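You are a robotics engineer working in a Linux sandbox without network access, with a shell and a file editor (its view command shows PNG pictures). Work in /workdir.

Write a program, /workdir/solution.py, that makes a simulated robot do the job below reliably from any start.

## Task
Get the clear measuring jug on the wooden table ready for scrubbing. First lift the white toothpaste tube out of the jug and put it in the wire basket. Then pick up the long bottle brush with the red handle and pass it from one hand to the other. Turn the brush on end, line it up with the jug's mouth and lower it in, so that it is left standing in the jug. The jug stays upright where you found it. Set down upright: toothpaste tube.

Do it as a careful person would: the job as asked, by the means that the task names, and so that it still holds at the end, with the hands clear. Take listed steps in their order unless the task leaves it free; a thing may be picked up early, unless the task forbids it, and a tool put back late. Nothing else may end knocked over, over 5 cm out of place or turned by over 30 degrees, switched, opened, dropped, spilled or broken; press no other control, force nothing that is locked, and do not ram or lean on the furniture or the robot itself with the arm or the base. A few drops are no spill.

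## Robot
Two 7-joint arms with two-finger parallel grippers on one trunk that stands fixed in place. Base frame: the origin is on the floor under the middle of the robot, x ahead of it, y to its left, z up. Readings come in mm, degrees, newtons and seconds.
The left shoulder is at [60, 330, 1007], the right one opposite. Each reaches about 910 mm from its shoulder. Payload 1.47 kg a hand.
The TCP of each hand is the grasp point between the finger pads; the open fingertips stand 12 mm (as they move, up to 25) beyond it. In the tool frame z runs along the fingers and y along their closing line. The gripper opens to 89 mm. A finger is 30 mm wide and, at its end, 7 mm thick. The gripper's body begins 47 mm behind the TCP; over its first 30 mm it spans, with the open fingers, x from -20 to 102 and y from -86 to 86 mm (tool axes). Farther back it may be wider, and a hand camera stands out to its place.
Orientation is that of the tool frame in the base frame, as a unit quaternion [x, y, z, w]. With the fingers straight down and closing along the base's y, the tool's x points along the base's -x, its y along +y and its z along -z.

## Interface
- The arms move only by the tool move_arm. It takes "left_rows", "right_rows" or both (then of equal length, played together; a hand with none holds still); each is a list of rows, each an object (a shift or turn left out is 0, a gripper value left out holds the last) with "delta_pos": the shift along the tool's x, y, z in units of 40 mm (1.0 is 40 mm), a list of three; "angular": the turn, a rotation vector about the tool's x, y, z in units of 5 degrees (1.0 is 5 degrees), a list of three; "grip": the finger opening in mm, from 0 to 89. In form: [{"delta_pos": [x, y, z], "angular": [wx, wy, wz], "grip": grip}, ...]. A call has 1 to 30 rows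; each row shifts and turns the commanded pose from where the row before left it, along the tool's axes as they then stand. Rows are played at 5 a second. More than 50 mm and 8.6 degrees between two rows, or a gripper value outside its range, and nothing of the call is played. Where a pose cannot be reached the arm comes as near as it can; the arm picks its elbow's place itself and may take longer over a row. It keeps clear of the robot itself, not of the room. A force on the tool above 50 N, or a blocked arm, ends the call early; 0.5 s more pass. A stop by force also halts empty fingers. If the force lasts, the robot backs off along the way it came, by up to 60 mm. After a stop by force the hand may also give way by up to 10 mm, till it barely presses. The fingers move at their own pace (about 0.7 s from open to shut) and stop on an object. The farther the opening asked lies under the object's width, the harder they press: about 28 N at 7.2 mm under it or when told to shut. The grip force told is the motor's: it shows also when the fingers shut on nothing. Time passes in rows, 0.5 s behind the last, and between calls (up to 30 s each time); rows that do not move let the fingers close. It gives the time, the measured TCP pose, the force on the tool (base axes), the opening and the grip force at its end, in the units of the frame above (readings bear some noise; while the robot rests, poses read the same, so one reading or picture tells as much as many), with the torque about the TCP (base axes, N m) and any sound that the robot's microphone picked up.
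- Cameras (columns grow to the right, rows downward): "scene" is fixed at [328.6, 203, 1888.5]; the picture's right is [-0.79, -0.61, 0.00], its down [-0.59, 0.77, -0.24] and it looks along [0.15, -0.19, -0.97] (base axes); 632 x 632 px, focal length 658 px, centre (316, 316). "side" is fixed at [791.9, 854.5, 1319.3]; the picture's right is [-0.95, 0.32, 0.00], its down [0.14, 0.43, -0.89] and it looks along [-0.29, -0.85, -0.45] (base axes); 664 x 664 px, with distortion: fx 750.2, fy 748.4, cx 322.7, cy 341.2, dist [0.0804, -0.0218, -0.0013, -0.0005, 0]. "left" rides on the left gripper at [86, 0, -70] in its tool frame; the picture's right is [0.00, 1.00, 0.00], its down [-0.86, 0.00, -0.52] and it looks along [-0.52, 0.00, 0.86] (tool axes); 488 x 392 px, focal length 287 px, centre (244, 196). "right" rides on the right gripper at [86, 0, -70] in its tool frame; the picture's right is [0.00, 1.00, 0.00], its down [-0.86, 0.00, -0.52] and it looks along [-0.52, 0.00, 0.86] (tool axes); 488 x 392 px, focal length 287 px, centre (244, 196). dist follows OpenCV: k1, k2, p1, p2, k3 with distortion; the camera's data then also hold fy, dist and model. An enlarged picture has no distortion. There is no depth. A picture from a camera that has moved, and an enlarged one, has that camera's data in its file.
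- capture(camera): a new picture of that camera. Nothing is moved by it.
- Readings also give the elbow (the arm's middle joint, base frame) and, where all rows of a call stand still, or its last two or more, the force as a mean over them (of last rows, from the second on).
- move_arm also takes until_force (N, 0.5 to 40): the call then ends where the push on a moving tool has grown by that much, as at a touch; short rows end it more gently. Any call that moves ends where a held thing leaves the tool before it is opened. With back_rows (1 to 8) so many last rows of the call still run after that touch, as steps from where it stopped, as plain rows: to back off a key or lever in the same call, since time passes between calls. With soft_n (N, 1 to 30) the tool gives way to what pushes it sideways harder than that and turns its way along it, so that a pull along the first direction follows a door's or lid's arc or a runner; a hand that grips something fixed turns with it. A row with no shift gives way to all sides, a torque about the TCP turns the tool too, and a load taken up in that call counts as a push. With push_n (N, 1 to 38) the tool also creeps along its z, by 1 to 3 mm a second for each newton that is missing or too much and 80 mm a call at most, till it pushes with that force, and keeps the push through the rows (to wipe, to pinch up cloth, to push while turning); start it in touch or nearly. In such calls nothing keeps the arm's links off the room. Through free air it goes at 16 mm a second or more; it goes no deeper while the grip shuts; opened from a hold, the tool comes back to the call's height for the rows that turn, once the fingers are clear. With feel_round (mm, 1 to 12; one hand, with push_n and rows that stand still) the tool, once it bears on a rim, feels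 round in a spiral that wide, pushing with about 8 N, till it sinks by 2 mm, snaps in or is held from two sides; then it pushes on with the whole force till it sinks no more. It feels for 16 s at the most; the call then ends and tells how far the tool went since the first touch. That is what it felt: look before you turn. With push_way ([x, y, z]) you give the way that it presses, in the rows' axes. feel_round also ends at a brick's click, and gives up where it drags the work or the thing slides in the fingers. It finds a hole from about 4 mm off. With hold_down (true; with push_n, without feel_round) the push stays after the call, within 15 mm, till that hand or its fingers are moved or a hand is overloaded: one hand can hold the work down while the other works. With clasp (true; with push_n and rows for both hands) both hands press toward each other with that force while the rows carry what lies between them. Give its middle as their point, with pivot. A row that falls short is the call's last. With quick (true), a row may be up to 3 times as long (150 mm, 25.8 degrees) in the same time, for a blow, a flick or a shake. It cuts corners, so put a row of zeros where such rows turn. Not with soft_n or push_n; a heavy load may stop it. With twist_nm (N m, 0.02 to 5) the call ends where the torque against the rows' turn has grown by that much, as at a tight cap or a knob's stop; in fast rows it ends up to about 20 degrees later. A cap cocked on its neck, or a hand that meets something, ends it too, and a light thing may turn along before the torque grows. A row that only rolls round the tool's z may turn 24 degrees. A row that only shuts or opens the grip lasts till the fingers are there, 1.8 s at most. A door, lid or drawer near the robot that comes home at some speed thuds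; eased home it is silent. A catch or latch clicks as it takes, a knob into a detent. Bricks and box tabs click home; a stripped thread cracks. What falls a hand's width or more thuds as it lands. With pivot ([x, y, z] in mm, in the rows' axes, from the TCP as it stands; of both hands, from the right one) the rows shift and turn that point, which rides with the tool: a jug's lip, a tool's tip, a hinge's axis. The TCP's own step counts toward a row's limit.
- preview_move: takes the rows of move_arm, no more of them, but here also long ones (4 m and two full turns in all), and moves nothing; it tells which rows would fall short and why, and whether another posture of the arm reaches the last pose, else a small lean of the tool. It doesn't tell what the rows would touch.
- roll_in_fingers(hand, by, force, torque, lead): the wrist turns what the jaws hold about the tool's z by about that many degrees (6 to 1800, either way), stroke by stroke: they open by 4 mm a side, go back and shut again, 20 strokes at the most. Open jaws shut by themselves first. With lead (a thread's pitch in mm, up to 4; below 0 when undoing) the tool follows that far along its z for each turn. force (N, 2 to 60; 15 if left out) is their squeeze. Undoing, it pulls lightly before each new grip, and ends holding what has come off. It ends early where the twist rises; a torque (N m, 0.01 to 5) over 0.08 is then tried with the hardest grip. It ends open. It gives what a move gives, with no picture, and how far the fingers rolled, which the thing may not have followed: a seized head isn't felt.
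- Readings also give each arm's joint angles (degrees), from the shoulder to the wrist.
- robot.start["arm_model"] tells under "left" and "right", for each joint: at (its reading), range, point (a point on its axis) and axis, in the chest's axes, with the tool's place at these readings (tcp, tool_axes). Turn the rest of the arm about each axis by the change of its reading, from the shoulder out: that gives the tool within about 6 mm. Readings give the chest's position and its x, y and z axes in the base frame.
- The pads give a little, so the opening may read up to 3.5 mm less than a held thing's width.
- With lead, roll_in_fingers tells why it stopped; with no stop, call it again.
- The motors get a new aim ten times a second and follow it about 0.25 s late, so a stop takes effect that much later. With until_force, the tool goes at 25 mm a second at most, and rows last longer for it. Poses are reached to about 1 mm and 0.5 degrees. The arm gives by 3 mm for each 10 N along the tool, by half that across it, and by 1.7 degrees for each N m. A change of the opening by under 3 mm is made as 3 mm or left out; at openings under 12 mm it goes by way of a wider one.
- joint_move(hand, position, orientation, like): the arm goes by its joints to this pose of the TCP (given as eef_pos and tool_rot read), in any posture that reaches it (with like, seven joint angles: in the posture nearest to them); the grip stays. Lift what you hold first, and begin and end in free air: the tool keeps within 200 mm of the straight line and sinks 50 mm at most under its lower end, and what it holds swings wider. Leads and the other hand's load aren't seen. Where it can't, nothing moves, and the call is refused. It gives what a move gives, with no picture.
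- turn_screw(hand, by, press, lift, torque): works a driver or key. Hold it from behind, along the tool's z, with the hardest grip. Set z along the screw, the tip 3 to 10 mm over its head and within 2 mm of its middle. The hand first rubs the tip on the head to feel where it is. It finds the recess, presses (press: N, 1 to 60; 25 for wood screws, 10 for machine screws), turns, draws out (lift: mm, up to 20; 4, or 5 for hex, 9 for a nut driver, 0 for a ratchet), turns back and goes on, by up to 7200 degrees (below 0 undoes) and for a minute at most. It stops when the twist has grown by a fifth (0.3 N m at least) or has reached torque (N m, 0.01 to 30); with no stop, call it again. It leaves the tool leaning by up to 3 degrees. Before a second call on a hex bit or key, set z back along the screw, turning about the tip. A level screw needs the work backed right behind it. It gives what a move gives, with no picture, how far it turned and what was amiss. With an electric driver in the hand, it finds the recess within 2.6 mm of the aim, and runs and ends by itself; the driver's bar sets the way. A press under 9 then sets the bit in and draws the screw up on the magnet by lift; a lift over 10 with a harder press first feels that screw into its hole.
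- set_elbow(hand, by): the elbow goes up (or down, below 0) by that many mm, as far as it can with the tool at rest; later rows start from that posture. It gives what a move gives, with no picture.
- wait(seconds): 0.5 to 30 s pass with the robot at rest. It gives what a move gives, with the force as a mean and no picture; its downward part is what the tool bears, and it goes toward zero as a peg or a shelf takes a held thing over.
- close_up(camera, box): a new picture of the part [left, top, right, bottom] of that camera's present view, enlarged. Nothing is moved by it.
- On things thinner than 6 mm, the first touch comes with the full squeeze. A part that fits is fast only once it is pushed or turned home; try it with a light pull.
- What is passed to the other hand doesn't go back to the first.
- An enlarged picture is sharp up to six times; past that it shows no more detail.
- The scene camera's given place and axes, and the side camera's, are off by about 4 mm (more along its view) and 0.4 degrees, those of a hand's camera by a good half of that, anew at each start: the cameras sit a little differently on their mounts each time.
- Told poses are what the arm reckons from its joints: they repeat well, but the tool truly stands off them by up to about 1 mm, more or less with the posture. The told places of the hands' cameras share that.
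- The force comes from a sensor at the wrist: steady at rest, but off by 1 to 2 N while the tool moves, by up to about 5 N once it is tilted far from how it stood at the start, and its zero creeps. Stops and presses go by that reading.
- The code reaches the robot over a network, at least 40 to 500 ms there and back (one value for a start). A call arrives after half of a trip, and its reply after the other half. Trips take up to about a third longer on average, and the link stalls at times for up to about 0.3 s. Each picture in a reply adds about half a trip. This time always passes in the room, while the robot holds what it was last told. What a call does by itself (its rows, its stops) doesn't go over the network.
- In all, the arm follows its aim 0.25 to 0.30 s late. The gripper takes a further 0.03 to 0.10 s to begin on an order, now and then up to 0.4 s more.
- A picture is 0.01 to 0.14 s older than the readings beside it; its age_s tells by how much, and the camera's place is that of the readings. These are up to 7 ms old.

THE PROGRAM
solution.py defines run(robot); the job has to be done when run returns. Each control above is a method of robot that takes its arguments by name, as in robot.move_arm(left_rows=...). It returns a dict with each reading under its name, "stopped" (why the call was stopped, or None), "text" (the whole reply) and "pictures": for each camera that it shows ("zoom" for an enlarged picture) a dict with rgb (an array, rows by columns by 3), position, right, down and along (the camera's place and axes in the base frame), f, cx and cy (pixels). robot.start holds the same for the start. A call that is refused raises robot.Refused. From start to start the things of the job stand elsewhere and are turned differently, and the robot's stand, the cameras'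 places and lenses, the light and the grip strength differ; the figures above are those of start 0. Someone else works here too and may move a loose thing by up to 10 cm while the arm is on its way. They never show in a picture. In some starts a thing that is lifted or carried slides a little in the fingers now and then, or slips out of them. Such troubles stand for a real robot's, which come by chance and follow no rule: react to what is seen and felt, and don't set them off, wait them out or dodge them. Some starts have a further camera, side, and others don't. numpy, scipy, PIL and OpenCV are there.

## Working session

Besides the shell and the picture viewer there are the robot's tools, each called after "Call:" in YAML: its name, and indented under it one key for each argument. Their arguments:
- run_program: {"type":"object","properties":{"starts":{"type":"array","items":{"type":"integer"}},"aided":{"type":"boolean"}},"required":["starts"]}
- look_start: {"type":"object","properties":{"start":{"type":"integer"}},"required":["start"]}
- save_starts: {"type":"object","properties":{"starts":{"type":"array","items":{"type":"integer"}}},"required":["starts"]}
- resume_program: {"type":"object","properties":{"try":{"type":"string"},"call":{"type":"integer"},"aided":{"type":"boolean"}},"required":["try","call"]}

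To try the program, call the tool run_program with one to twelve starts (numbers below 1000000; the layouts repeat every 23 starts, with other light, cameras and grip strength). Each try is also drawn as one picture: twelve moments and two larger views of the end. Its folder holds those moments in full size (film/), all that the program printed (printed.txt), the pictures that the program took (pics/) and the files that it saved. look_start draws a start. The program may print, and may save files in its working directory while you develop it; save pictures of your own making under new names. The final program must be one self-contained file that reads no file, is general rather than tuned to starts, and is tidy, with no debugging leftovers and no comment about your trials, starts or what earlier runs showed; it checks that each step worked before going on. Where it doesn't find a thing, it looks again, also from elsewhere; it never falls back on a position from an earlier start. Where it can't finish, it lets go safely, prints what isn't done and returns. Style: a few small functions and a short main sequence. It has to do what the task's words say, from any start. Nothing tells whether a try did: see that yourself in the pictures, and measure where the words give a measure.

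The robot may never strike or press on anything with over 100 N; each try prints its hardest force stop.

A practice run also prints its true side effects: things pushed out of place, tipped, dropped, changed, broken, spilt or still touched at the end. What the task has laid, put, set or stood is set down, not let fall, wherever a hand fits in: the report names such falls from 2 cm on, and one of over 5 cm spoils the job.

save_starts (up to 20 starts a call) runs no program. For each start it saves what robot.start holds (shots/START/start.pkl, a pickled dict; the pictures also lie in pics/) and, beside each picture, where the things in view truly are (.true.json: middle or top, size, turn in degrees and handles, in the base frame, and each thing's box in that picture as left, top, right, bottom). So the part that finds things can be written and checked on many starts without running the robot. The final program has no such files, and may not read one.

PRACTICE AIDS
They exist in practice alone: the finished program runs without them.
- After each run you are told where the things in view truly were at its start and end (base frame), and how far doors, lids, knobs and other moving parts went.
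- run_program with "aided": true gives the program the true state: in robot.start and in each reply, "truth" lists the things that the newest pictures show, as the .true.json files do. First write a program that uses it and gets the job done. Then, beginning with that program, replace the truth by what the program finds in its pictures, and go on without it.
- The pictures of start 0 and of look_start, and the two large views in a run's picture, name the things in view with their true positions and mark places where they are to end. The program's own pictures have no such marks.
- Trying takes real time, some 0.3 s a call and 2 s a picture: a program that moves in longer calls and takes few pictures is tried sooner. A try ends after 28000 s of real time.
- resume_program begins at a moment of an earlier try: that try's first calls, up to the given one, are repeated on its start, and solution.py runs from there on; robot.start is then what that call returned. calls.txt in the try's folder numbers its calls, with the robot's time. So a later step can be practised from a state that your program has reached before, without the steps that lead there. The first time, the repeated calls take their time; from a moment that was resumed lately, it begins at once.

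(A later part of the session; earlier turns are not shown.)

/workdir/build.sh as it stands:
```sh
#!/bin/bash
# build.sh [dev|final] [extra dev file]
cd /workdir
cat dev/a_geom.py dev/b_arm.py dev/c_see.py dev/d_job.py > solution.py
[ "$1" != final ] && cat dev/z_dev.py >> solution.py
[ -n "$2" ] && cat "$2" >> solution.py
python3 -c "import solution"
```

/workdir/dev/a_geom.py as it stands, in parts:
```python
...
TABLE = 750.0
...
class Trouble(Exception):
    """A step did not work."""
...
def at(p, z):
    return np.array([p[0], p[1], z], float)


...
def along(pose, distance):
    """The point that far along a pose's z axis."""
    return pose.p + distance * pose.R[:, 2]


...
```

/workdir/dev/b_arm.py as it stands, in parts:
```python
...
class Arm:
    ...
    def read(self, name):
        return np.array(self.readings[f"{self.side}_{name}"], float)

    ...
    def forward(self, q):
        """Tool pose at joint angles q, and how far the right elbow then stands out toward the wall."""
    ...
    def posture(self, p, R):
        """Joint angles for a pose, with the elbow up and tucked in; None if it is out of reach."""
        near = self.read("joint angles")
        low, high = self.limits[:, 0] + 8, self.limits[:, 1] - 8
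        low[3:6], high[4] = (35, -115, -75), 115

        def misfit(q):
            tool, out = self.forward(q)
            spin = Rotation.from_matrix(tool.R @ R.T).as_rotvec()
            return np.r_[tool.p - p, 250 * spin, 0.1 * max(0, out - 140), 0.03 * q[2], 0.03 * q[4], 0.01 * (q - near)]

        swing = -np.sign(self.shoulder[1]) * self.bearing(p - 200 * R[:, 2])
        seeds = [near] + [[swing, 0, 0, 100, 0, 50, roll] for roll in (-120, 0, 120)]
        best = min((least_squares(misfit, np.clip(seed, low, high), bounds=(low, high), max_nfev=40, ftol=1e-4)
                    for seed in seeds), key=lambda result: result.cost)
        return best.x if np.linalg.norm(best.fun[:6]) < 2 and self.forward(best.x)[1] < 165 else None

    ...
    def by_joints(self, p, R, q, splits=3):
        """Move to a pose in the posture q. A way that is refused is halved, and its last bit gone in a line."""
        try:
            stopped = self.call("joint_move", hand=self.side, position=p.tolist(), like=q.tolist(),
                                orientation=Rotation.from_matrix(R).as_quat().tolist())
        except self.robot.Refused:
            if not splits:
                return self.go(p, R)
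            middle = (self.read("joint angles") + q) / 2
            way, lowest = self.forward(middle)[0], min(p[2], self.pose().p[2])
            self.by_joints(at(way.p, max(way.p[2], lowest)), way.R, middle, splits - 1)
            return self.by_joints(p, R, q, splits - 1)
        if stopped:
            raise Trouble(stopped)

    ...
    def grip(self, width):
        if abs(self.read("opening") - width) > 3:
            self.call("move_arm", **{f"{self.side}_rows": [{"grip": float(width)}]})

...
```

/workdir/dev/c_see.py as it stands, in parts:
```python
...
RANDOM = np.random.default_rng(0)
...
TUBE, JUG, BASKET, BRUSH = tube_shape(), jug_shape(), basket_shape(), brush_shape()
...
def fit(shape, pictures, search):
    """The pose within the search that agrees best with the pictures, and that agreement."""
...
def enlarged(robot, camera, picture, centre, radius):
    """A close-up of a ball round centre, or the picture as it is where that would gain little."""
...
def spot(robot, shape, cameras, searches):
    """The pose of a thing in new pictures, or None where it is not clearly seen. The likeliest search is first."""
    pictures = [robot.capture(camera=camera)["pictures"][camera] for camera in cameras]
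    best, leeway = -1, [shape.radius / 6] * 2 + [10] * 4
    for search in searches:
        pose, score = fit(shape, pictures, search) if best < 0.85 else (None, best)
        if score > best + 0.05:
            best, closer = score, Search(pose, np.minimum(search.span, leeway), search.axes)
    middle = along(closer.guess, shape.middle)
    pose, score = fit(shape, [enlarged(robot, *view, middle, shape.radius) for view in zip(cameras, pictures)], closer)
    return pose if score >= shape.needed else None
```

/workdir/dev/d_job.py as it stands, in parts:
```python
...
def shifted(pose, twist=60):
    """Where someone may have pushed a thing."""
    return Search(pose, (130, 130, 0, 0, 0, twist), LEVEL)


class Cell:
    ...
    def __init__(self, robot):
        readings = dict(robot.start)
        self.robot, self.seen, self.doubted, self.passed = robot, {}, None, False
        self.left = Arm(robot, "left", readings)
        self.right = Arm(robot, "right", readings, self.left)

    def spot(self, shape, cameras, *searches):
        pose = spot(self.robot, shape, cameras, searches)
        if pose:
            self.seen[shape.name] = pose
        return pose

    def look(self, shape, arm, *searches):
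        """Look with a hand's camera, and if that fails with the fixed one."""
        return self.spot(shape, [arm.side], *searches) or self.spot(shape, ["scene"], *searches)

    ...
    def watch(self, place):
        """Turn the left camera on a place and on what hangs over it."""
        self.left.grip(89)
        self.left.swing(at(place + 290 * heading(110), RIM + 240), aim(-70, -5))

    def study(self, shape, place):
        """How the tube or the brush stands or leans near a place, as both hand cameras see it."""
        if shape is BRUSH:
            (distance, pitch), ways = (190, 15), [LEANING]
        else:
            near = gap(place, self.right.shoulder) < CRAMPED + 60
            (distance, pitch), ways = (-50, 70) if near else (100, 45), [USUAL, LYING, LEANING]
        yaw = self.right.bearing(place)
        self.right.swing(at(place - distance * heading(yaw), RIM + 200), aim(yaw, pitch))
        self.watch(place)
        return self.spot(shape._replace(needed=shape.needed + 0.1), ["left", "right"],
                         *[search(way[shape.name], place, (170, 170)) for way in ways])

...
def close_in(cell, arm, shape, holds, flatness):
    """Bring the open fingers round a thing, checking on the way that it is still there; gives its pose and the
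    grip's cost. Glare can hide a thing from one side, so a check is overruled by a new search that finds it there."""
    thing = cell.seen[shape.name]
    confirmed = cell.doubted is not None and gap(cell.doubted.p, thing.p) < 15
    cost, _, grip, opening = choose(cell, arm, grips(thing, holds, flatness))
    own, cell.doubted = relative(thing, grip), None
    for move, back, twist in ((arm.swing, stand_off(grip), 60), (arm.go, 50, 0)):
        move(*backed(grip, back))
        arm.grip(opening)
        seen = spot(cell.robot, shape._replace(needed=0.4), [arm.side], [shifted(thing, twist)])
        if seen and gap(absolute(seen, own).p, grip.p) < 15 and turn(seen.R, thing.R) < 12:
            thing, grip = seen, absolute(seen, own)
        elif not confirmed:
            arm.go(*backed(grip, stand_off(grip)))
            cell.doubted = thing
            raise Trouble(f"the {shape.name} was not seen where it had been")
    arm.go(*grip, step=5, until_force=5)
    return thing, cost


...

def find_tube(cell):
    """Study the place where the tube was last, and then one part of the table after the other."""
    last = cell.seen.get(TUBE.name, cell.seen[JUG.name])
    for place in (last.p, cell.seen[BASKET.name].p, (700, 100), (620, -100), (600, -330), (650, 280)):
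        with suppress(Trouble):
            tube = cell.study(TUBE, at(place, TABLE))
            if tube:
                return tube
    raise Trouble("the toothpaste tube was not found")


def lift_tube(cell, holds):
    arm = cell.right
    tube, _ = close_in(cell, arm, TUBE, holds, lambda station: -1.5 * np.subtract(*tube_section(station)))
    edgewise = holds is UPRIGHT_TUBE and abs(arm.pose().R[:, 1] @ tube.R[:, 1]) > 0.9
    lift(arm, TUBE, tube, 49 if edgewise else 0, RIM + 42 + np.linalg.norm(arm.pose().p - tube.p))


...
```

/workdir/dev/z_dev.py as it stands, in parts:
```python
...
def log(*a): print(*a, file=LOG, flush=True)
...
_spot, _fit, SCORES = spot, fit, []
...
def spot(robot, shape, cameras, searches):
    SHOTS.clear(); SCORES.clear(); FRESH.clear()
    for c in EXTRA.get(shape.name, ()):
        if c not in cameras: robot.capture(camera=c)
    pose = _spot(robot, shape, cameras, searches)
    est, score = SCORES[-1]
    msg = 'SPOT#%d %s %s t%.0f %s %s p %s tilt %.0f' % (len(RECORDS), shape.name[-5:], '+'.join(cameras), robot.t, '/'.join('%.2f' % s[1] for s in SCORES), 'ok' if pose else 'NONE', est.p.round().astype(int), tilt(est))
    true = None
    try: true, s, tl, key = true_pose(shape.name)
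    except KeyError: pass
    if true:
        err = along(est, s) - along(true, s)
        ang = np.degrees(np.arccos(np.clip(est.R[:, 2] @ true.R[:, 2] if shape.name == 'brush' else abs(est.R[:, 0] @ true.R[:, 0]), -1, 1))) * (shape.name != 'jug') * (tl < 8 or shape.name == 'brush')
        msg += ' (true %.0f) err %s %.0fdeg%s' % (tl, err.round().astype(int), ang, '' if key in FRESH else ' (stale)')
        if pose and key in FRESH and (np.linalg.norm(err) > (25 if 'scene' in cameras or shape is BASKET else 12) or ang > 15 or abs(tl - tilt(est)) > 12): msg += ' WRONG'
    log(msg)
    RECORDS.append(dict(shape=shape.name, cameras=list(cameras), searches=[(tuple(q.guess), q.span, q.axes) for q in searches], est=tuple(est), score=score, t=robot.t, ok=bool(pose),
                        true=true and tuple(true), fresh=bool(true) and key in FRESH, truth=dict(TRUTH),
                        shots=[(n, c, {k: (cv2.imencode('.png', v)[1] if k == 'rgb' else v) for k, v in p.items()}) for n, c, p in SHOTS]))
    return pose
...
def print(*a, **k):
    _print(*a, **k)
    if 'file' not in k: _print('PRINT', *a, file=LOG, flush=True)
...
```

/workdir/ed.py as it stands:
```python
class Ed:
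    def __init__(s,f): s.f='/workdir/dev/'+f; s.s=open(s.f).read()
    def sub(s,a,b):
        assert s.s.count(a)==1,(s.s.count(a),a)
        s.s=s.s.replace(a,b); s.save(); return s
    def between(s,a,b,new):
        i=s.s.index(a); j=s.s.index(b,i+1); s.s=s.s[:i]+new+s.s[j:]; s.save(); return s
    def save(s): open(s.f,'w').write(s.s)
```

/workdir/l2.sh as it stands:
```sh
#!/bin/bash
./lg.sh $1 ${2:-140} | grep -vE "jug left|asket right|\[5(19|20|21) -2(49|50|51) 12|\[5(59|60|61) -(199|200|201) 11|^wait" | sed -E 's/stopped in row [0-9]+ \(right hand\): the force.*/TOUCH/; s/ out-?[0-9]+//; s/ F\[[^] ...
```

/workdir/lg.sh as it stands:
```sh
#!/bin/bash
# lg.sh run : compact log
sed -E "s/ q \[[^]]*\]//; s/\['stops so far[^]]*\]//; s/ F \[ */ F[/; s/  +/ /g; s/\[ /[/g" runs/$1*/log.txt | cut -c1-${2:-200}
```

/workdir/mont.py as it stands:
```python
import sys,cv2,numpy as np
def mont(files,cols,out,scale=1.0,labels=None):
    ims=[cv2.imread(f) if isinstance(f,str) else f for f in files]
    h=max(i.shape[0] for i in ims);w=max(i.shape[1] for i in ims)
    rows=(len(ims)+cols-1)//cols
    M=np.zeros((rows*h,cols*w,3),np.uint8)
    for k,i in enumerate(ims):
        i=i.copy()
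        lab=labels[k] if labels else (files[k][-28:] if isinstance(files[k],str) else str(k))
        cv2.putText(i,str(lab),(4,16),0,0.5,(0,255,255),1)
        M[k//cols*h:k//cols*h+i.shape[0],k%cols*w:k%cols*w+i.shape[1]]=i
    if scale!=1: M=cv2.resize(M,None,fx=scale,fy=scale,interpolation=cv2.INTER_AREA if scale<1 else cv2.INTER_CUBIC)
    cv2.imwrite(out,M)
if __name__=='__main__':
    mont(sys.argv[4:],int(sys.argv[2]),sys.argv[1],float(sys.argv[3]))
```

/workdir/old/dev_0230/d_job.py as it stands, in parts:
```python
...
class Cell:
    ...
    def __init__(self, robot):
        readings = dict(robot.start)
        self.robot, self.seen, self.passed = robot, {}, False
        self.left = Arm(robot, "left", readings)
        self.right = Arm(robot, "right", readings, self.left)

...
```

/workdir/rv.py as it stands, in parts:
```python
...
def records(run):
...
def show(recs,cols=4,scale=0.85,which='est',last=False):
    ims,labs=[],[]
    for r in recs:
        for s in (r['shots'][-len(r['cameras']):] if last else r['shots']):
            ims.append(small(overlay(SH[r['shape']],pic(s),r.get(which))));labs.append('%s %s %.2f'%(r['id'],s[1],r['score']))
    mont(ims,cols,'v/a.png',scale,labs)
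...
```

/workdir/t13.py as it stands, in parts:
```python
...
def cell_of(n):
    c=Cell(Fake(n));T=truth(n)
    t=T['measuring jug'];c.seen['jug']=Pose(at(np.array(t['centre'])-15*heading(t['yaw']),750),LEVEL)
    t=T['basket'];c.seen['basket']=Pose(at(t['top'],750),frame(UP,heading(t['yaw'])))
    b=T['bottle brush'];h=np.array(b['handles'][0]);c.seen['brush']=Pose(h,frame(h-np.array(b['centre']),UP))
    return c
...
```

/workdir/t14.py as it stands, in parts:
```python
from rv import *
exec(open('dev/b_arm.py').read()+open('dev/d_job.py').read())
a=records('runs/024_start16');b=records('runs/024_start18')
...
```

```bash
cd /workdir && grep -E "^(join|move) R t(17[0-9]|18[0-9]|19[0-9]|2[0-4][0-9]) " runs/032_start112/log.txt | cut -c1-330 | head -14; grep "SPOT.* tube" runs/032_start112/log.txt | sed -n '14,22p' | cut -c1-140; python3 - <<'EOF'
import sys; sys.argv=['x']
exec(open('rv.py').read().split("if __name__")[0])
R=records('runs/032_start112'); T=[r for r in R if r['shape']==TUBE.name and len(r['cameras'])==2 and r['t']>176][:4]
for r in T: r['shots']=r['shots'][:2]
show(T,cols=4,scale=0.8,which='true')
EOF
```

```text
move R t171 [603  23 783] y33 p61 F [-1.3  1.2  0.6] op 45.4 28.0 q [ 165  -54 -127  104  -84   31 -125] out137  
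move R t174 [ 603   23 1023] y33 p62 F [-1.2  1.  -1. ] op 45.4 27.7 q [ 152  -39 -101   98  -55   52 -147] out143  
join R t174 [ 603   23 1023] y33 p62 F [-1.2  1.  -1. ] op 45.4 27.7 q [ 152  -39 -101   98  -55   52 -147] out142  
join R t176 [ 596   22 1117] y42 p60 F [ 0.  -2.1  3.8] op 0.0 22.2 q [ 150  -35  -96   89  -42   59 -134] out140 stopped (right hand): the held thing left the tool; the commanded pose is now th ['heard: thud']
move R t177 [ 592   26 1113] y43 p61 F [-1.2  1.2  0.2] op 44.6 0.0 q [ 150  -35  -95   89  -42   59 -134] out135  
move R t179 [ 570   -2 1178] y42 p61 F [-1.3  1.   0.3] op 44.6 0.1 q [ 142  -32  -86   86  -38   67 -138] out144  
join R t181 [ 563  -35 1215] y44 p55 F [-1.4  1.3  0.1] op 44.6 0.1 q [ 124  -30  -74   92  -32   61 -120] out179 stopped (right hand): the arm was blocked (forearm on something outside); the co ['the right forearm leant on something, up to 51 N']
join R t182 [ 559  -32 1222] y44 p54 F [-1.6  1.4  0.2] op 44.6 0.1 q [ 123  -29  -73   92  -31   61 -117] out179 stopped (right hand): the arm was blocked; the commanded pose is now the measure ['the right forearm leant on something, up to 41 N']
join R t184 [ 556  -35 1228] y43 p54 F [-1.3  1.5  0.4] op 44.6 0.1 q [ 118  -24  -72   93  -25   59 -118] out178 stopped (right hand): the arm was blocked (forearm on something outside); the co ['the right forearm leant on something, up to 28 N']
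join R t187 [ 618   44 1100] y34 p45 F [-1.8  2.   0.2] op 44.6 0.1 q [ 47  10 -14 104   5  21  -3] out157  
join R t194 [ 527 -138 1100] y22 p45 F [-1.7  1.8  0.4] op 44.6 0.1 q [ 13 -23   9 138   9  20  -6] out141  
join R t202 [ 650 -329 1100] y0 p70 F [-0.5  0.7  0.5] op 44.6 0.0 q [ 1  6 -1 94  0 60  0] out139  
join R t213 [ 580  209 1100] y46 p45 F [-2.5  1.8  0.2] op 44.6 0.0 q [44 25  2 83 -2 28  1] out117  
move R t222 [ 581  208 1100] y46 p45 F [-2.1  1.7  0. ] op 71.6 0.1 q [44 25  2 83 -1 27  1] out-8  
SPOT#19  tube left+right t189 0.35/0.45/0.47/0.47 NONE p [559  29 772] tilt 96 (true 96) err [12  6  2] 0deg
SPOT#20  tube left+right t196 0.43/0.39/0.56/0.57 NONE p [ 667 -190  766] tilt 7 (true 96) err [ 199 -187   87] 0deg
SPOT#21  tube left+right t205 0.44/0.46/0.49/0.54 NONE p [ 575 -293  747] tilt 82 (true 96) err [ 188 -280   -2] 0deg
SPOT#22  tube left+right t216 0.33/0.31/0.36/0.32 NONE p [626 386 754] tilt 0 (true 96) err [159 379  76] 0deg
SPOT#26  tube left+right t246 0.36/0.63/0.63/0.64 NONE p [556  29 772] tilt 96 (true 96) err [9 6 2] 0deg
SPOT#27  tube left+right t254 0.40/0.48/0.51/0.49 NONE p [ 619 -275  772] tilt 96 (true 96) err [ 173 -362    2] 0deg
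SPOT#28  tube left+right t265 0.35/0.45/0.47/0.47 NONE p [558  32 772] tilt 96 (true 96) err [11  8  2] 0deg
SPOT#29  tube left+right t273 0.41/0.47/0.48/0.46 NONE p [ 488 -238  772] tilt 96 (true 96) err [ 102 -233    2] 0deg
SPOT#30  tube left+right t281 0.42/0.48/0.50/0.48 NONE p [ 708 -209  772] tilt 96 (true 96) err [ 263 -295    2] 0deg
```

View /workdir/v/a.png

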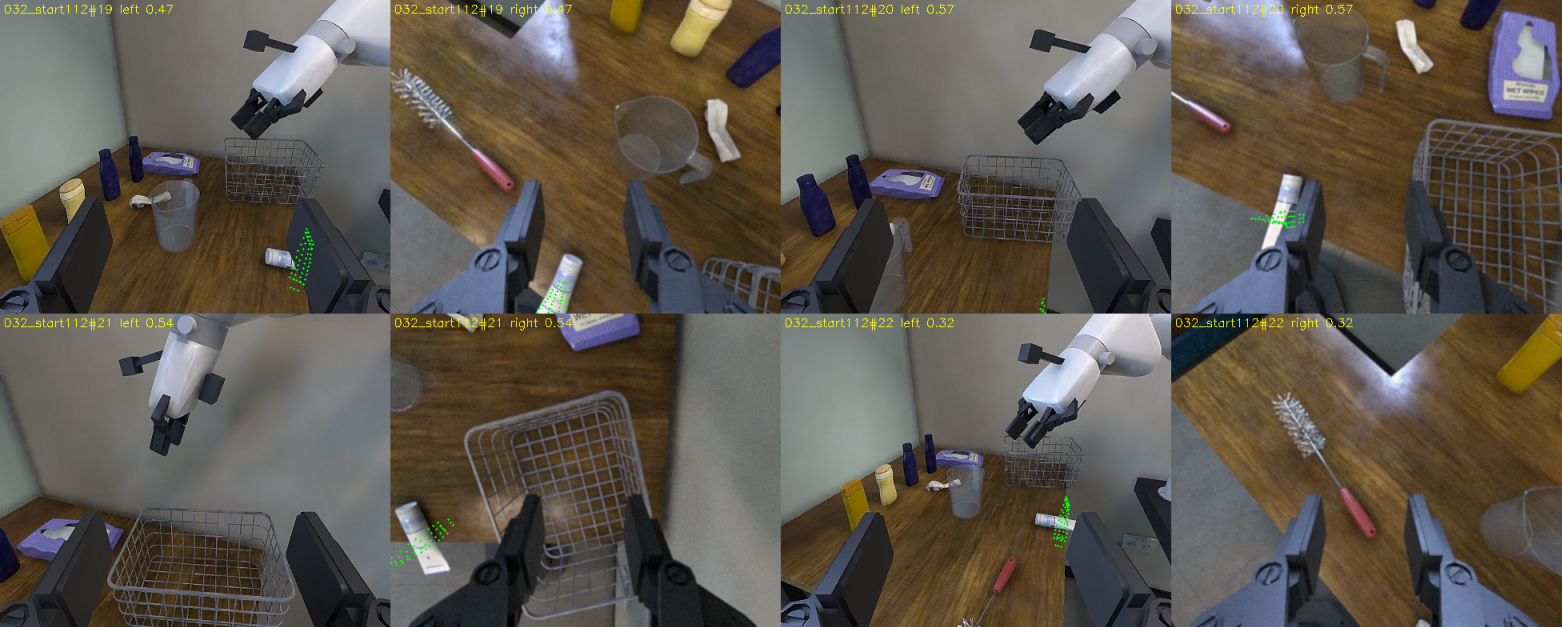

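```bash
cd /workdir && cat > t23.py <<'EOF'
import glob,re,numpy as np
for side in 'RL':
    Q=[];N=[]
    for f in sorted(glob.glob('runs/027_*/log.txt')+glob.glob('runs/029*/log.txt')+glob.glob('runs/03*/log.txt')):
        for l in open(f):
            m=re.match(r'(join|move) %s t(\d+) (\[[^]]*\]) (y\S+ p\S+).* q \[([^]]*)\] out(-?\d+)'%side,l)
            if m: Q.append([*map(int,m[5].split()),int(m[6])]);N.append((f[5:-8],m[1],m[2],m[3],m[4]))
    Q=np.array(Q);print(side,len(Q));print(np.percentile(Q,[0,0.5,2,50,98,99.5,100],axis=0).round().astype(int))
    seen=set()
    for q,n in zip(Q,N):
        if (abs(q[2])>62 or (q[7]>165 and int(n[2])>25)) and (n[0],int(n[2])//40) not in seen: seen.add((n[0],int(n[2])//40));print(*n,q)
EOF
python3 t23.py | cut -c1-130; grep -h leant runs/0{27,29,3}*/log.txt | wc -l; grep -l leant runs/0{27,29,3}*/log.txt
```

```text
R 2367
[[ -74  -54 -129   27  -88  -73 -176 -210]
 [ -45  -34  -72   43  -56  -64 -144 -129]
 [ -10  -32  -58   60  -55  -54  -62 -122]
 [  24    6    3  112    0   20    3  126]
 [  87   59   46  155   49   82  136  154]
 [ 108   64   87  158  107   92  166  170]
 [ 165   68  107  164  146  103  169  221]]
027_start15 join 70 [639  66 970] y1 p35 [ 90  43 -63 105 -10   9  60  41]
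027_start16 join 27 [637  32 970] y1 p35 [ 93  42 -66 112  -1   4  50  51]
029_start106 move 155 [525   2 998] y42 p48 [-19  25  71 101 135 -33 -19 100]
029_start107 join 27 [639  53 970] y1 p35 [ 92  43 -64 108  -6   7  55  41]
029_start108 join 26 [635  26 970] y2 p35 [ 94  41 -66 114   0   3  47  51]
031_start123 join 30 [636  -2 971] y1 p35 [ 94  40 -68 118   5   0  41  69]
031_start123 join 99 [ 523 -257  970] y-7 p88 [  81   -4  -70  118   -5   62 -168  150]
031_start123 join 249 [470  56 970] y38 p53 [-45  -5  89 133   4  10 159  79]
031_start123 join 544 [467  56 970] y37 p53 [-40  -5  84 134  -3  10 166  69]
031_start123 join 703 [470  52 970] y38 p53 [-31  -2  73 134  -8  10 168  88]
031_start123 join 761 [469  58 970] y38 p52 [-45  -6  89 134   5   9 159  69]
031_start125 join 25 [634  68 971] y2 p35 [ 92  43 -63 107  -8   8  58  36]
031_start126 join 30 [635   5 970] y1 p35 [ 95  41 -68 116   4   2  44  65]
031_start129 join 269 [430 -52 970] y16 p35 [-19 -35  63 161  -3 -13  40  97]
031_start129 move 280 [520 -31 970] y17 p35 [-55 -24  87 146  -8 -17  36  -8]
031_start129 move 320 [520 -32 904] y17 p35 [-74 -32 107 147  -7 -28  42 -41]
031_start130 join 25 [635  61 970] y1 p35 [ 92  43 -64 107  -8   9  58  42]
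031_start131 join 26 [636  29 970] y1 p35 [ 94  42 -66 113  -2   4  50  50]
032_start112 join 162 [516 -31 970] y32 p62 [ 109   -6  -75  129  -14   24 -169  147]
032_start123 join 30 [635  -2 970] y2 p35 [ 94  40 -68 118   4   0  42  70]
L 1773
[[ -97  -81 -105   26  -44  -93 -146    0]
 [ -69  -81 -100   37   -9    6 -142    0]
 [ -52  -69  -99   40   -7   28 -140    0]
 [   3  -34   -2  123   13   64  -47    0]
 [  86   40   27  172  126  118  124    0]
 [  97   46   30  172  128  120  126    0]
 [ 107   79  117  173  140  127  127    0]]
027_start15 join 20 [ 634  331 1139] y-70 p-5 [  95  -52  -96  105   51   59 -110    0]
027_start15 move 43 [ 610  397 1134] y-70 p-5 [  89  -54  -98  102   46   67 -107    0]
027_start16 join 133 [ 633  302 1140] y-70 p-5 [ 96 -69 -85 110  31  44 -98   0]
027_start18 join 116 [ 635  391 1140] y-70 p-5 [  95  -54 -100   97   46   67 -106    0]
027_start19 join 153 [ 630  401 1140] y-70 p-5 [  94  -55  -99   98   45   67 -105    0]
027_start21 join 69 [ 498   71 1139] y-70 p-5 [ 100  -61  -65  137   89   14 -142    0]
027_start21 join 114 [ 526   97 1140] y-70 p-5 [  96  -56  -69  134   81   23 -134    0]
027_start21 join 161 [ 483  502 1140] y-70 p-5 [ 65 -67 -87 108  29  77 -96   0]
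027_start21 join 218 [ 490  485 1140] y-70 p-5 [ 66 -66 -87 111  30  75 -97   0]
027_start21 join 262 [ 501  412 1140] y-70 p-5 [  65  -65  -82  121   34   64 -100    0]
027_start21 move 287 [ 477  478 1133] y-70 p-5 [ 63 -67 -86 114  30  74 -98   0]
027_start21 move 329 [ 476  481 1134] y-70 p-5 [ 62 -67 -86 114  30  75 -98   0]
027_start22 join 22 [ 682  311 1140] y-70 p-5 [ 105  -64  -92   97   36   50 -101    0]
029_start107 join 131 [ 633  331 1140] y-70 p-5 [  95  -52  -96  105   50   59 -109    0]
029_start108 join 19 [ 632  304 1140] y-70 p-5 [  95  -52  -94  108   53   56 -111    0]
029_start110 join 144 [ 629  398 1139] y-70 p-5 [  94  -55  -99   98   45   67 -105    0]
029_start110 join 236 [ 629  397 1140] y-70 p-5 [  94  -55  -99   98   45   67 -105    0]
029_start111 join 19 [ 634  403 1140] y-70 p-5 [  95  -55 -101   96   45   68 -105    0]
029_start111 join 292 [ 635  403 1140] y-70 p-5 [  95  -55 -101   96   46   68 -106    0]
030_start114 join 21 [ 685  318 1140] y-70 p-5 [ 106  -63  -94   95   38   52 -102    0]
030_start115 join 19 [ 628  406 1139] y-70 p-5 [  94  -55 -100   97   44   68 -105    0]
030_start116 join 20 [ 581  274 1140] y-70 p-5 [ 87 -72 -79 124  32  37 -99   0]
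030_start116 join 48 [ 469 -152 1140] y-70 p-5 [ 89  48 -74 114 -28 -83  62   0]
030_start116 join 232 [ 584  272 1140] y-70 p-5 [  88  -68  -80  123   36   39 -102    0]
030_start116 join 308 [ 583  271 1140] y-70 p-5 [  87  -64  -80  123   42   41 -106    0]
030_start116 join 423 [ 584  272 1140] y-70 p-5 [  87  -66  -80  123   40   40 -104    0]
030_start116 join 461 [ 584  272 1140] y-70 p-5 [  85  -49  -86  121   58   52 -115    0]
030_start116 join 500 [ 583  272 1140] y-70 p-5 [  86  -57  -83  122   51   47 -111    0]
030_start117 join 476 [ 632  390 1140] y-70 p-5 [  95  -54 -100   98   46   67 -106    0]
031_start123 join 22 [ 631  269 1140] y-70 p-5 [  97  -51  -92  111   56   52 -114    0]
031_start123 join 296 [ 390  539 1140] y-70 p-5 [  52  -46  -98  109   43  100 -108    0]
031_start123 join 380 [ 391  539 1140] y-70 p-5 [  52  -46  -98  109   43  100 -108    0]
031_start123 join 460 [ 393  549 1140] y-70 p-5 [  54  -47  -99  107   43  101 -108    0]
031_start123 join 534 [ 379  534 1140] y-70 p-5 [  48  -56  -91  113   36   95 -103    0]
031_start123 move 571 [ 355  599 1134] y-70 p-5 [ 52 -61 -96 100  31 103 -99   0]
031_start123 join 672 [ 390  534 1140] y-70 p-5 [  51  -47  -96  111   43   99 -108    0]
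031_start123 join 750 [ 384  534 1140] y-70 p-5 [  50  -48  -95  112   42   99 -107    0]
031_start123 move 788 [ 360  600 1133] y-70 p-5 [  55  -54 -102   98   36  106 -103    0]
031_start123 join 811 [ 390  546 1140] y-70 p-5 [  53  -47  -98  108   42  100 -108    0]
031_start126 join 132 [ 632  279 1140] y-70 p-5 [  96  -51  -93  110   55   53 -112    0]
031_start128 join 20 [ 636  456 1140] y-70 p-5 [  97  -57 -105   87   42   75 -102    0]
031_start129 join 118 [ 522   47 1140] y-70 p-5 [ -97   22  117  133  106   50 -138    0]
031_start129 move 287 [ 394  304 1134] y-70 p-5 [  40  -67  -64  152   44   57 -104    0]
031_start131 join 19 [ 633  306 1140] y-70 p-5 [  96  -52  -95  108   52   56 -111    0]
032_start109 join 158 [ 518  275 1140] y-70 p-5 [  72  -64  -74  134   45   43 -107    0]
032_start109 move 180 [ 494  341 1134] y-70 p-5 [  64  -65  -77  133   39   54 -104    0]
032_start109 join 200 [ 475  266 1140] y-70 p-5 [  65  -69  -69  144   43   40 -104    0]
032_start109 move 255 [ 477  238 1134] y-70 p-5 [  68  -69  -68  145   47   36 -108    0]
032_start109 join 315 [ 502  202 1140] y-70 p-5 [  78  -67  -68  142   51   29 -111    0]
032_start109 join 338 [ 548 -126 1140] y-70 p-5 [ 69  50 -65  97 -32 -83  66   0]
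032_start109 join 416 [ 678  258 1140] y-70 p-5 [ 107  -62  -91  102   42   44 -105    0]
032_start112 join 20 [ 682  297 1140] y-70 p-5 [ 107  -58  -97   97   46   53 -106    0]
032_start112 move 47 [ 658  362 1134] y-70 p-5 [ 100  -59  -98   97   42   60 -104    0]
032_start112 join 216 [ 551  552 1140] y-70 p-5 [ 84 -64 -99  85  32  86 -96   0]
032_start112 join 246 [ 573  316 1140] y-70 p-5 [  82  -66  -81  121   37   47 -102    0]
032_start112 join 319 [ 573  317 1140] y-70 p-5 [  81  -58  -84  120   46   52 -108    0]
032_start112 join 398 [ 573  317 1140] y-70 p-5 [  81  -58  -84  120   46   52 -108    0]
032_start112 join 444 [ 550  553 1140] y-70 p-5 [ 83 -64 -99  85  32  86 -96   0]
032_start112 join 481 [ 480  -38 1140] y-70 p-5 [ 79  37 -72 123 -41 -93  54   0]
032_start112 join 524 [ 551  553 1141] y-70 p-5 [ 83 -65 -99  85  32  86 -96   0]
032_start112 join 631 [ 574  317 1140] y-70 p-5 [  81  -58  -84  120   46   52 -108    0]
032_start112 join 680 [ 550  553 1141] y-70 p-5 [ 83 -64 -99  85  32  86 -96   0]
032_start112 join 784 [ 574  317 1140] y-70 p-5 [  81  -58  -84  120   46   52 -108    0]
032_start112 join 859 [ 572  317 1140] y-70 p-5 [  81  -58  -84  120   46   52 -107    0]
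032_start112 join 908 [ 550  553 1140] y-70 p-5 [ 83 -64 -99  85  32  85 -96   0]
032_start112 join 985 [ 551  553 1139] y-70 p-5 [ 83 -65 -99  85  32  85 -96   0]
032_start112 join 1014 [ 573  317 1140] y-70 p-5 [  82  -58  -84  120   46   52 -108    0]
032_start112 join 1068 [ 551  551 1140] y-70 p-5 [ 84 -64 -99  85  32  86 -96   0]
032_start112 join 1174 [ 572  317 1141] y-70 p-5 [  81  -58  -84  120   46   52 -108    0]
032_start112 join 1227 [ 551  553 1140] y-70 p-5 [ 84 -65 -99  85  32  86 -96   0]
032_start112 join 1255 [ 573  317 1140] y-70 p-5 [  81  -58  -84  120   46   52 -108    0]
032_start112 join 1307 [ 550  552 1140] y-70 p-5 [ 83 -64 -99  85  32  86 -96   0]
032_start112 join 1333 [ 573  316 1139] y-70 p-5 [  81  -58  -84  120   46   52 -108    0]
032_start112 join 1409 [ 574  317 1140] y-70 p-5 [  81  -58  -84  120   46   52 -108    0]
032_start112 join 1457 [ 551  553 1140] y-70 p-5 [ 84 -64 -99  85  32  86 -96   0]
032_start112 join 1485 [ 573  317 1140] y-70 p-5 [  83  -69  -80  122   33   45 -100    0]
032_start112 join 1536 [ 551  552 1140] y-70 p-5 [ 84 -65 -99  85  32  86 -96   0]
032_start112 join 1564 [ 573  317 1140] y-70 p-5 [  81  -58  -84  120   46   52 -108    0]
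032_start112 join 1610 [ 551  552 1140] y-70 p-5 [ 84 -64 -99  85  32  86 -96   0]
032_start123 join 22 [ 631  270 1140] y-70 p-5 [  97  -51  -92  111   56   52 -113    0]
032_start4 join 153 [ 621  243 1140] y-70 p-5 [  96  -51  -89  115   57   47 -115    0]
032_start4 join 196 [ 471  204 1140] y-70 p-5 [  72  -71  -65  148   50   28 -108    0]
032_start4 join 221 [ 494  -20 1140] y-70 p-5 [-53  79 105 142   5 -22 -77   0]
3
runs/032_start112/log.txt
```

```bash
cd /workdir && cat > t24.py <<'EOF'
import glob,re,numpy as np
Q=[]
for f in sorted(glob.glob('runs/027_*/log.txt')+glob.glob('runs/031*/log.txt')):
    s=open(f).read()
    if 'move_tube:' in s: continue
    Q+=[list(map(int,m.split())) for m in re.findall(r'(?:join|move) R t\d\d+ .* q \[([^]]*)\]',s)]
print(np.min(Q,0),np.max(Q,0))
from t13 import *
print(cell_of(0).right.limits.T)
EOF
python3 t24.py; cp dev/b_arm.py /tmp/b0.py
(OMP_NUM_THREADS=1 timeout 280 python3 t16.py 5 flat,table 14 > /tmp/o1.txt &) ; sleep 4
python3 - <<'EOF'
from ed import Ed
Ed('b_arm.py').sub("low[3:6], high[4] = (35, -115, -75), 115","low[3:], high[4], high[6] = (35, -115, -75, -150), 115, 150")
EOF
OMP_NUM_THREADS=1 timeout 280 python3 t16.py 5 flat,table 14; sleep 15; echo before; cat /tmp/o1.txt
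```

```text
[-17 -32 -68  40 -27 -55 -10] [ 95  68  12 158  12  72  91]
[[-175. -116. -175.   -3. -175.  -95. -175.]
 [ 175.  118.  175.  181.  175.  178.  175.]]
flat 15:g31LgU 18:g23LgU 2:g13LgU 9:g4LgU 7:g20LgU 0:g14LgU 22:g23U 10:g24LgU 13:g19LgU 1:g20LgU 12:g15LgU 6:g35LgU 15:g20LgU 4:g19LgLgU
table 5:g20LgU 18:NOGRIP 18:g47LgU 0:g33LgU 15:g4LgU 16:g14LgU 7:g-0LgU 13:g10LgU 18:g21LgU 22:g24LgU 5:g59U 16:NOGRIP 3:g91U 16:g27LgU
before
flat 15:g31LgU 18:g27LgU 2:g13LgU 9:g4LgU 7:g20LgU 0:g14LgU 22:g23U 10:g24LgU 13:g19LgU 1:g20LgU 12:g15LgU 6:g19LgU 15:g20LgU 4:g19LgLgU
table 5:g20LgU 18:NOGRIP 18:g47LgU 0:g33LgU 15:g4LgU 16:g15LgU 7:g-0LgU 13:g10LgU 18:g21LgU 22:g24LgU 5:g59U 16:NOGRIP 3:g91U 16:g27LgU
```

```bash
cd /workdir && python3 - <<'EOF'
from ed import Ed
b=Ed('b_arm.py')
b.sub("        low[3:], high[4], high[6] = (35, -115, -75, -150), 115, 150\n",
      "        low[2:], high[[4, 6]] = (-75 if self.side == \"right\" else -115, 35, -115, -75, -150), (115, 150)\n")
b.sub("with the elbow up and tucked in; None","with the elbow up and tucked in and no joint flipped; None")
b.sub('''            way, lowest = self.forward(middle)[0], min(p[2], self.pose().p[2])
            self.by_joints(at(way.p, max(way.p[2], lowest)), way.R, middle, splits - 1)
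''','''            way, heights = self.forward(middle)[0], sorted((p[2], self.pose().p[2]))
            self.by_joints(at(way.p, np.clip(way.p[2], *heights)), way.R, middle, splits - 1)
''')
c=Ed('c_see.py')
c.sub('''"""The pose of a thing in new pictures, or None where it is not clearly seen. The likeliest search is first."""''','''"""The best pose for a thing in new pictures, and its agreement with them. The likeliest search is first."""''')
c.sub('''    pose, score = fit(shape, [enlarged(robot, *view, middle, shape.radius) for view in zip(cameras, pictures)], closer)
    return pose if score >= shape.needed else None''','''    return fit(shape, [enlarged(robot, *view, middle, shape.radius) for view in zip(cameras, pictures)], closer)''')
d=Ed('d_job.py')
d.between('        self.robot, self.seen, self.doubted','        self.left = Arm','''        self.robot, self.seen, self.passed = robot, {}, False
        self.glimpsed = self.doubted = None  # the newest pose found, however faint; one that a check did not bear out
''')
d.between('    def spot(self, shape','    def look(self','''    def spot(self, shape, cameras, *searches):
        """The pose of a thing, or None where it is not clearly seen."""
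        self.glimpsed, score = spot(self.robot, shape, cameras, searches)
        if score >= shape.needed:
            self.seen[shape.name] = self.glimpsed
            return self.glimpsed

''')
d.sub('''        seen = spot(cell.robot, shape._replace(needed=0.4), [arm.side], [shifted(thing, twist)])
        if seen and gap''','''        seen, score = spot(cell.robot, shape, [arm.side], [shifted(thing, twist)])
        if score > 0.4 and gap''')
d.between('def find_tube','def lift_tube','''def find_tube(cell):
    """Study the place where the tube was last, then other parts of the table, and what is half seen from there."""
    last = cell.seen.get(TUBE.name, cell.seen[JUG.name])
    parts = RANDOM.uniform(-50, 50, (5, 2)) + [(560, -30), (700, 100), (680, -150), (580, -330), (600, 260)]
    for place in (last.p, cell.seen[BASKET.name].p, *parts):
        with suppress(Trouble):
            tube = cell.study(TUBE, at(place, TABLE)) or cell.study(TUBE, along(cell.glimpsed, TUBE.middle))
            if tube:
                return tube
    raise Trouble("the toothpaste tube was not found")


''')
d.sub('''        self.watch(place)
        return self.spot(shape._replace(needed''','''        self.right.grip(72)
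        self.watch(place)
        return self.spot(shape._replace(needed''')
z=Ed('z_dev.py')
z.sub('''    pose = _spot(robot, shape, cameras, searches)
    est, score = SCORES[-1]''','''    est, score = _spot(robot, shape, cameras, searches)
    pose = est if score >= shape.needed else None''')
z.sub("    return pose\n_choose","    return est, score\n_choose")
EOF
grep -n "def study" -A16 dev/d_job.py; OMP_NUM_THREADS=1 timeout 280 python3 t16.py 5 flat,table 14 & OMP_NUM_THREADS=1 timeout 280 python3 t16.py 6 lean,jug 12; wait
```

```text
73:    def study(self, shape, place):
74-        """How the tube or the brush stands or leans near a place, as both hand cameras see it."""
75-        if shape is BRUSH:
76-            (distance, pitch), ways = (190, 15), [LEANING]
77-        else:
78-            near = gap(place, self.right.shoulder) < CRAMPED + 60
79-            (distance, pitch), ways = (-50, 70) if near else (100, 45), [USUAL, LYING, LEANING]
80-        yaw = self.right.bearing(place)
81-        self.right.swing(at(place - distance * heading(yaw), RIM + 200), aim(yaw, pitch))
82-        self.right.grip(72)
83-        self.watch(place)
84-        return self.spot(shape._replace(needed=shape.needed + 0.1), ["left", "right"],
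85-                         *[search(way[shape.name], place, (170, 170)) for way in ways])
86-
87-    def measure(self, arm):
88-        """See with the other hand's camera how the load sits in the fingers of arm."""
89-        tool, load = arm.pose(), arm.load
lean 10:g9U 12:g17U 22:g-3U 22:g19U 12:g6U 14:g-3U 2:g6U 13:g-2U 18:g19U 7:g-1U 21:g26U 19:g9U
jug 6:NOGRIP 12:g-2U 9:NOGRIP 19:NOGRIP 16:NOGRIP 12:NOGRIP 6:g-3U 1:g-1U 18:NOGRIP 6:g-2U 10:NOGRIP 4:NOGRIP
flat 15:g31LgU 18:g23LgU 2:g13LgU 9:g4LgU 7:g16LgU 0:g14LgU 22:g23U 10:g24LgU 13:g19LgU 1:g20LgU 12:g15LgU 6:g35LgU 15:g20LgU 4:g19LgLgU
table 5:g20LgU 18:NOGRIP 18:g47LgU 0:g33LgU 15:g4LgU 16:g14LgU 7:g-0LgU 13:g10LgU 18:g21LgU 22:g24LgU 5:g59U 16:NOGRIP 3:g91U 16:g27LgU
```

```bash
cd /workdir && python3 - <<'EOF'
from ed import Ed
d=Ed('d_job.py')
d.sub('''        """How the tube or the brush stands or leans near a place, as both hand cameras see it."""
''','''        """How the tube or the brush stands or leans near a place, as both hand cameras see it."""
        place = np.clip(at(place, TABLE), (470, min(self.seen[BASKET.name].p[1], -380), TABLE), (820, 330, TABLE))
''')
d.sub("cell.study(TUBE, at(place, TABLE)) or","cell.study(TUBE, place) or")
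EOF
cp dev/b_arm.py /tmp/b1.py; cp /tmp/b0.py dev/b_arm.py; (OMP_NUM_THREADS=1 timeout 280 python3 t16.py 6 lean,jug 12 > /tmp/o1.txt &); sleep 5; cp /tmp/b1.py dev/b_arm.py; sleep 60; cat /tmp/o1.txt; grep -h "SPOT.* tube left+right" runs/0{2[3-9],3}*/log.txt | grep " ok " | grep -oE "\(true [0-9]+\)" | sort | uniq -c | sort -k3 -n | tr '\n' ' '
```

```text
lean 10:g3U 12:g17U 22:g-3U 22:g19U 12:g6U 14:g-3U 2:g6U 13:g-2U 18:g19U 7:g-1U 21:g26U 19:g9U
jug 6:NOGRIP 12:g-2U 9:NOGRIP 19:NOGRIP 16:NOGRIP 12:NOGRIP 6:g-3U 1:g-1U 18:NOGRIP 6:g-2U 10:NOGRIP 4:NOGRIP
    145 (true 0)       3 (true 95)      25 (true 96)      46 (true 97) 
```

```bash
cd /workdir && ./build.sh dev && awk 'length>120' dev/[a-d]_*.py
```

```text
(no output)
```

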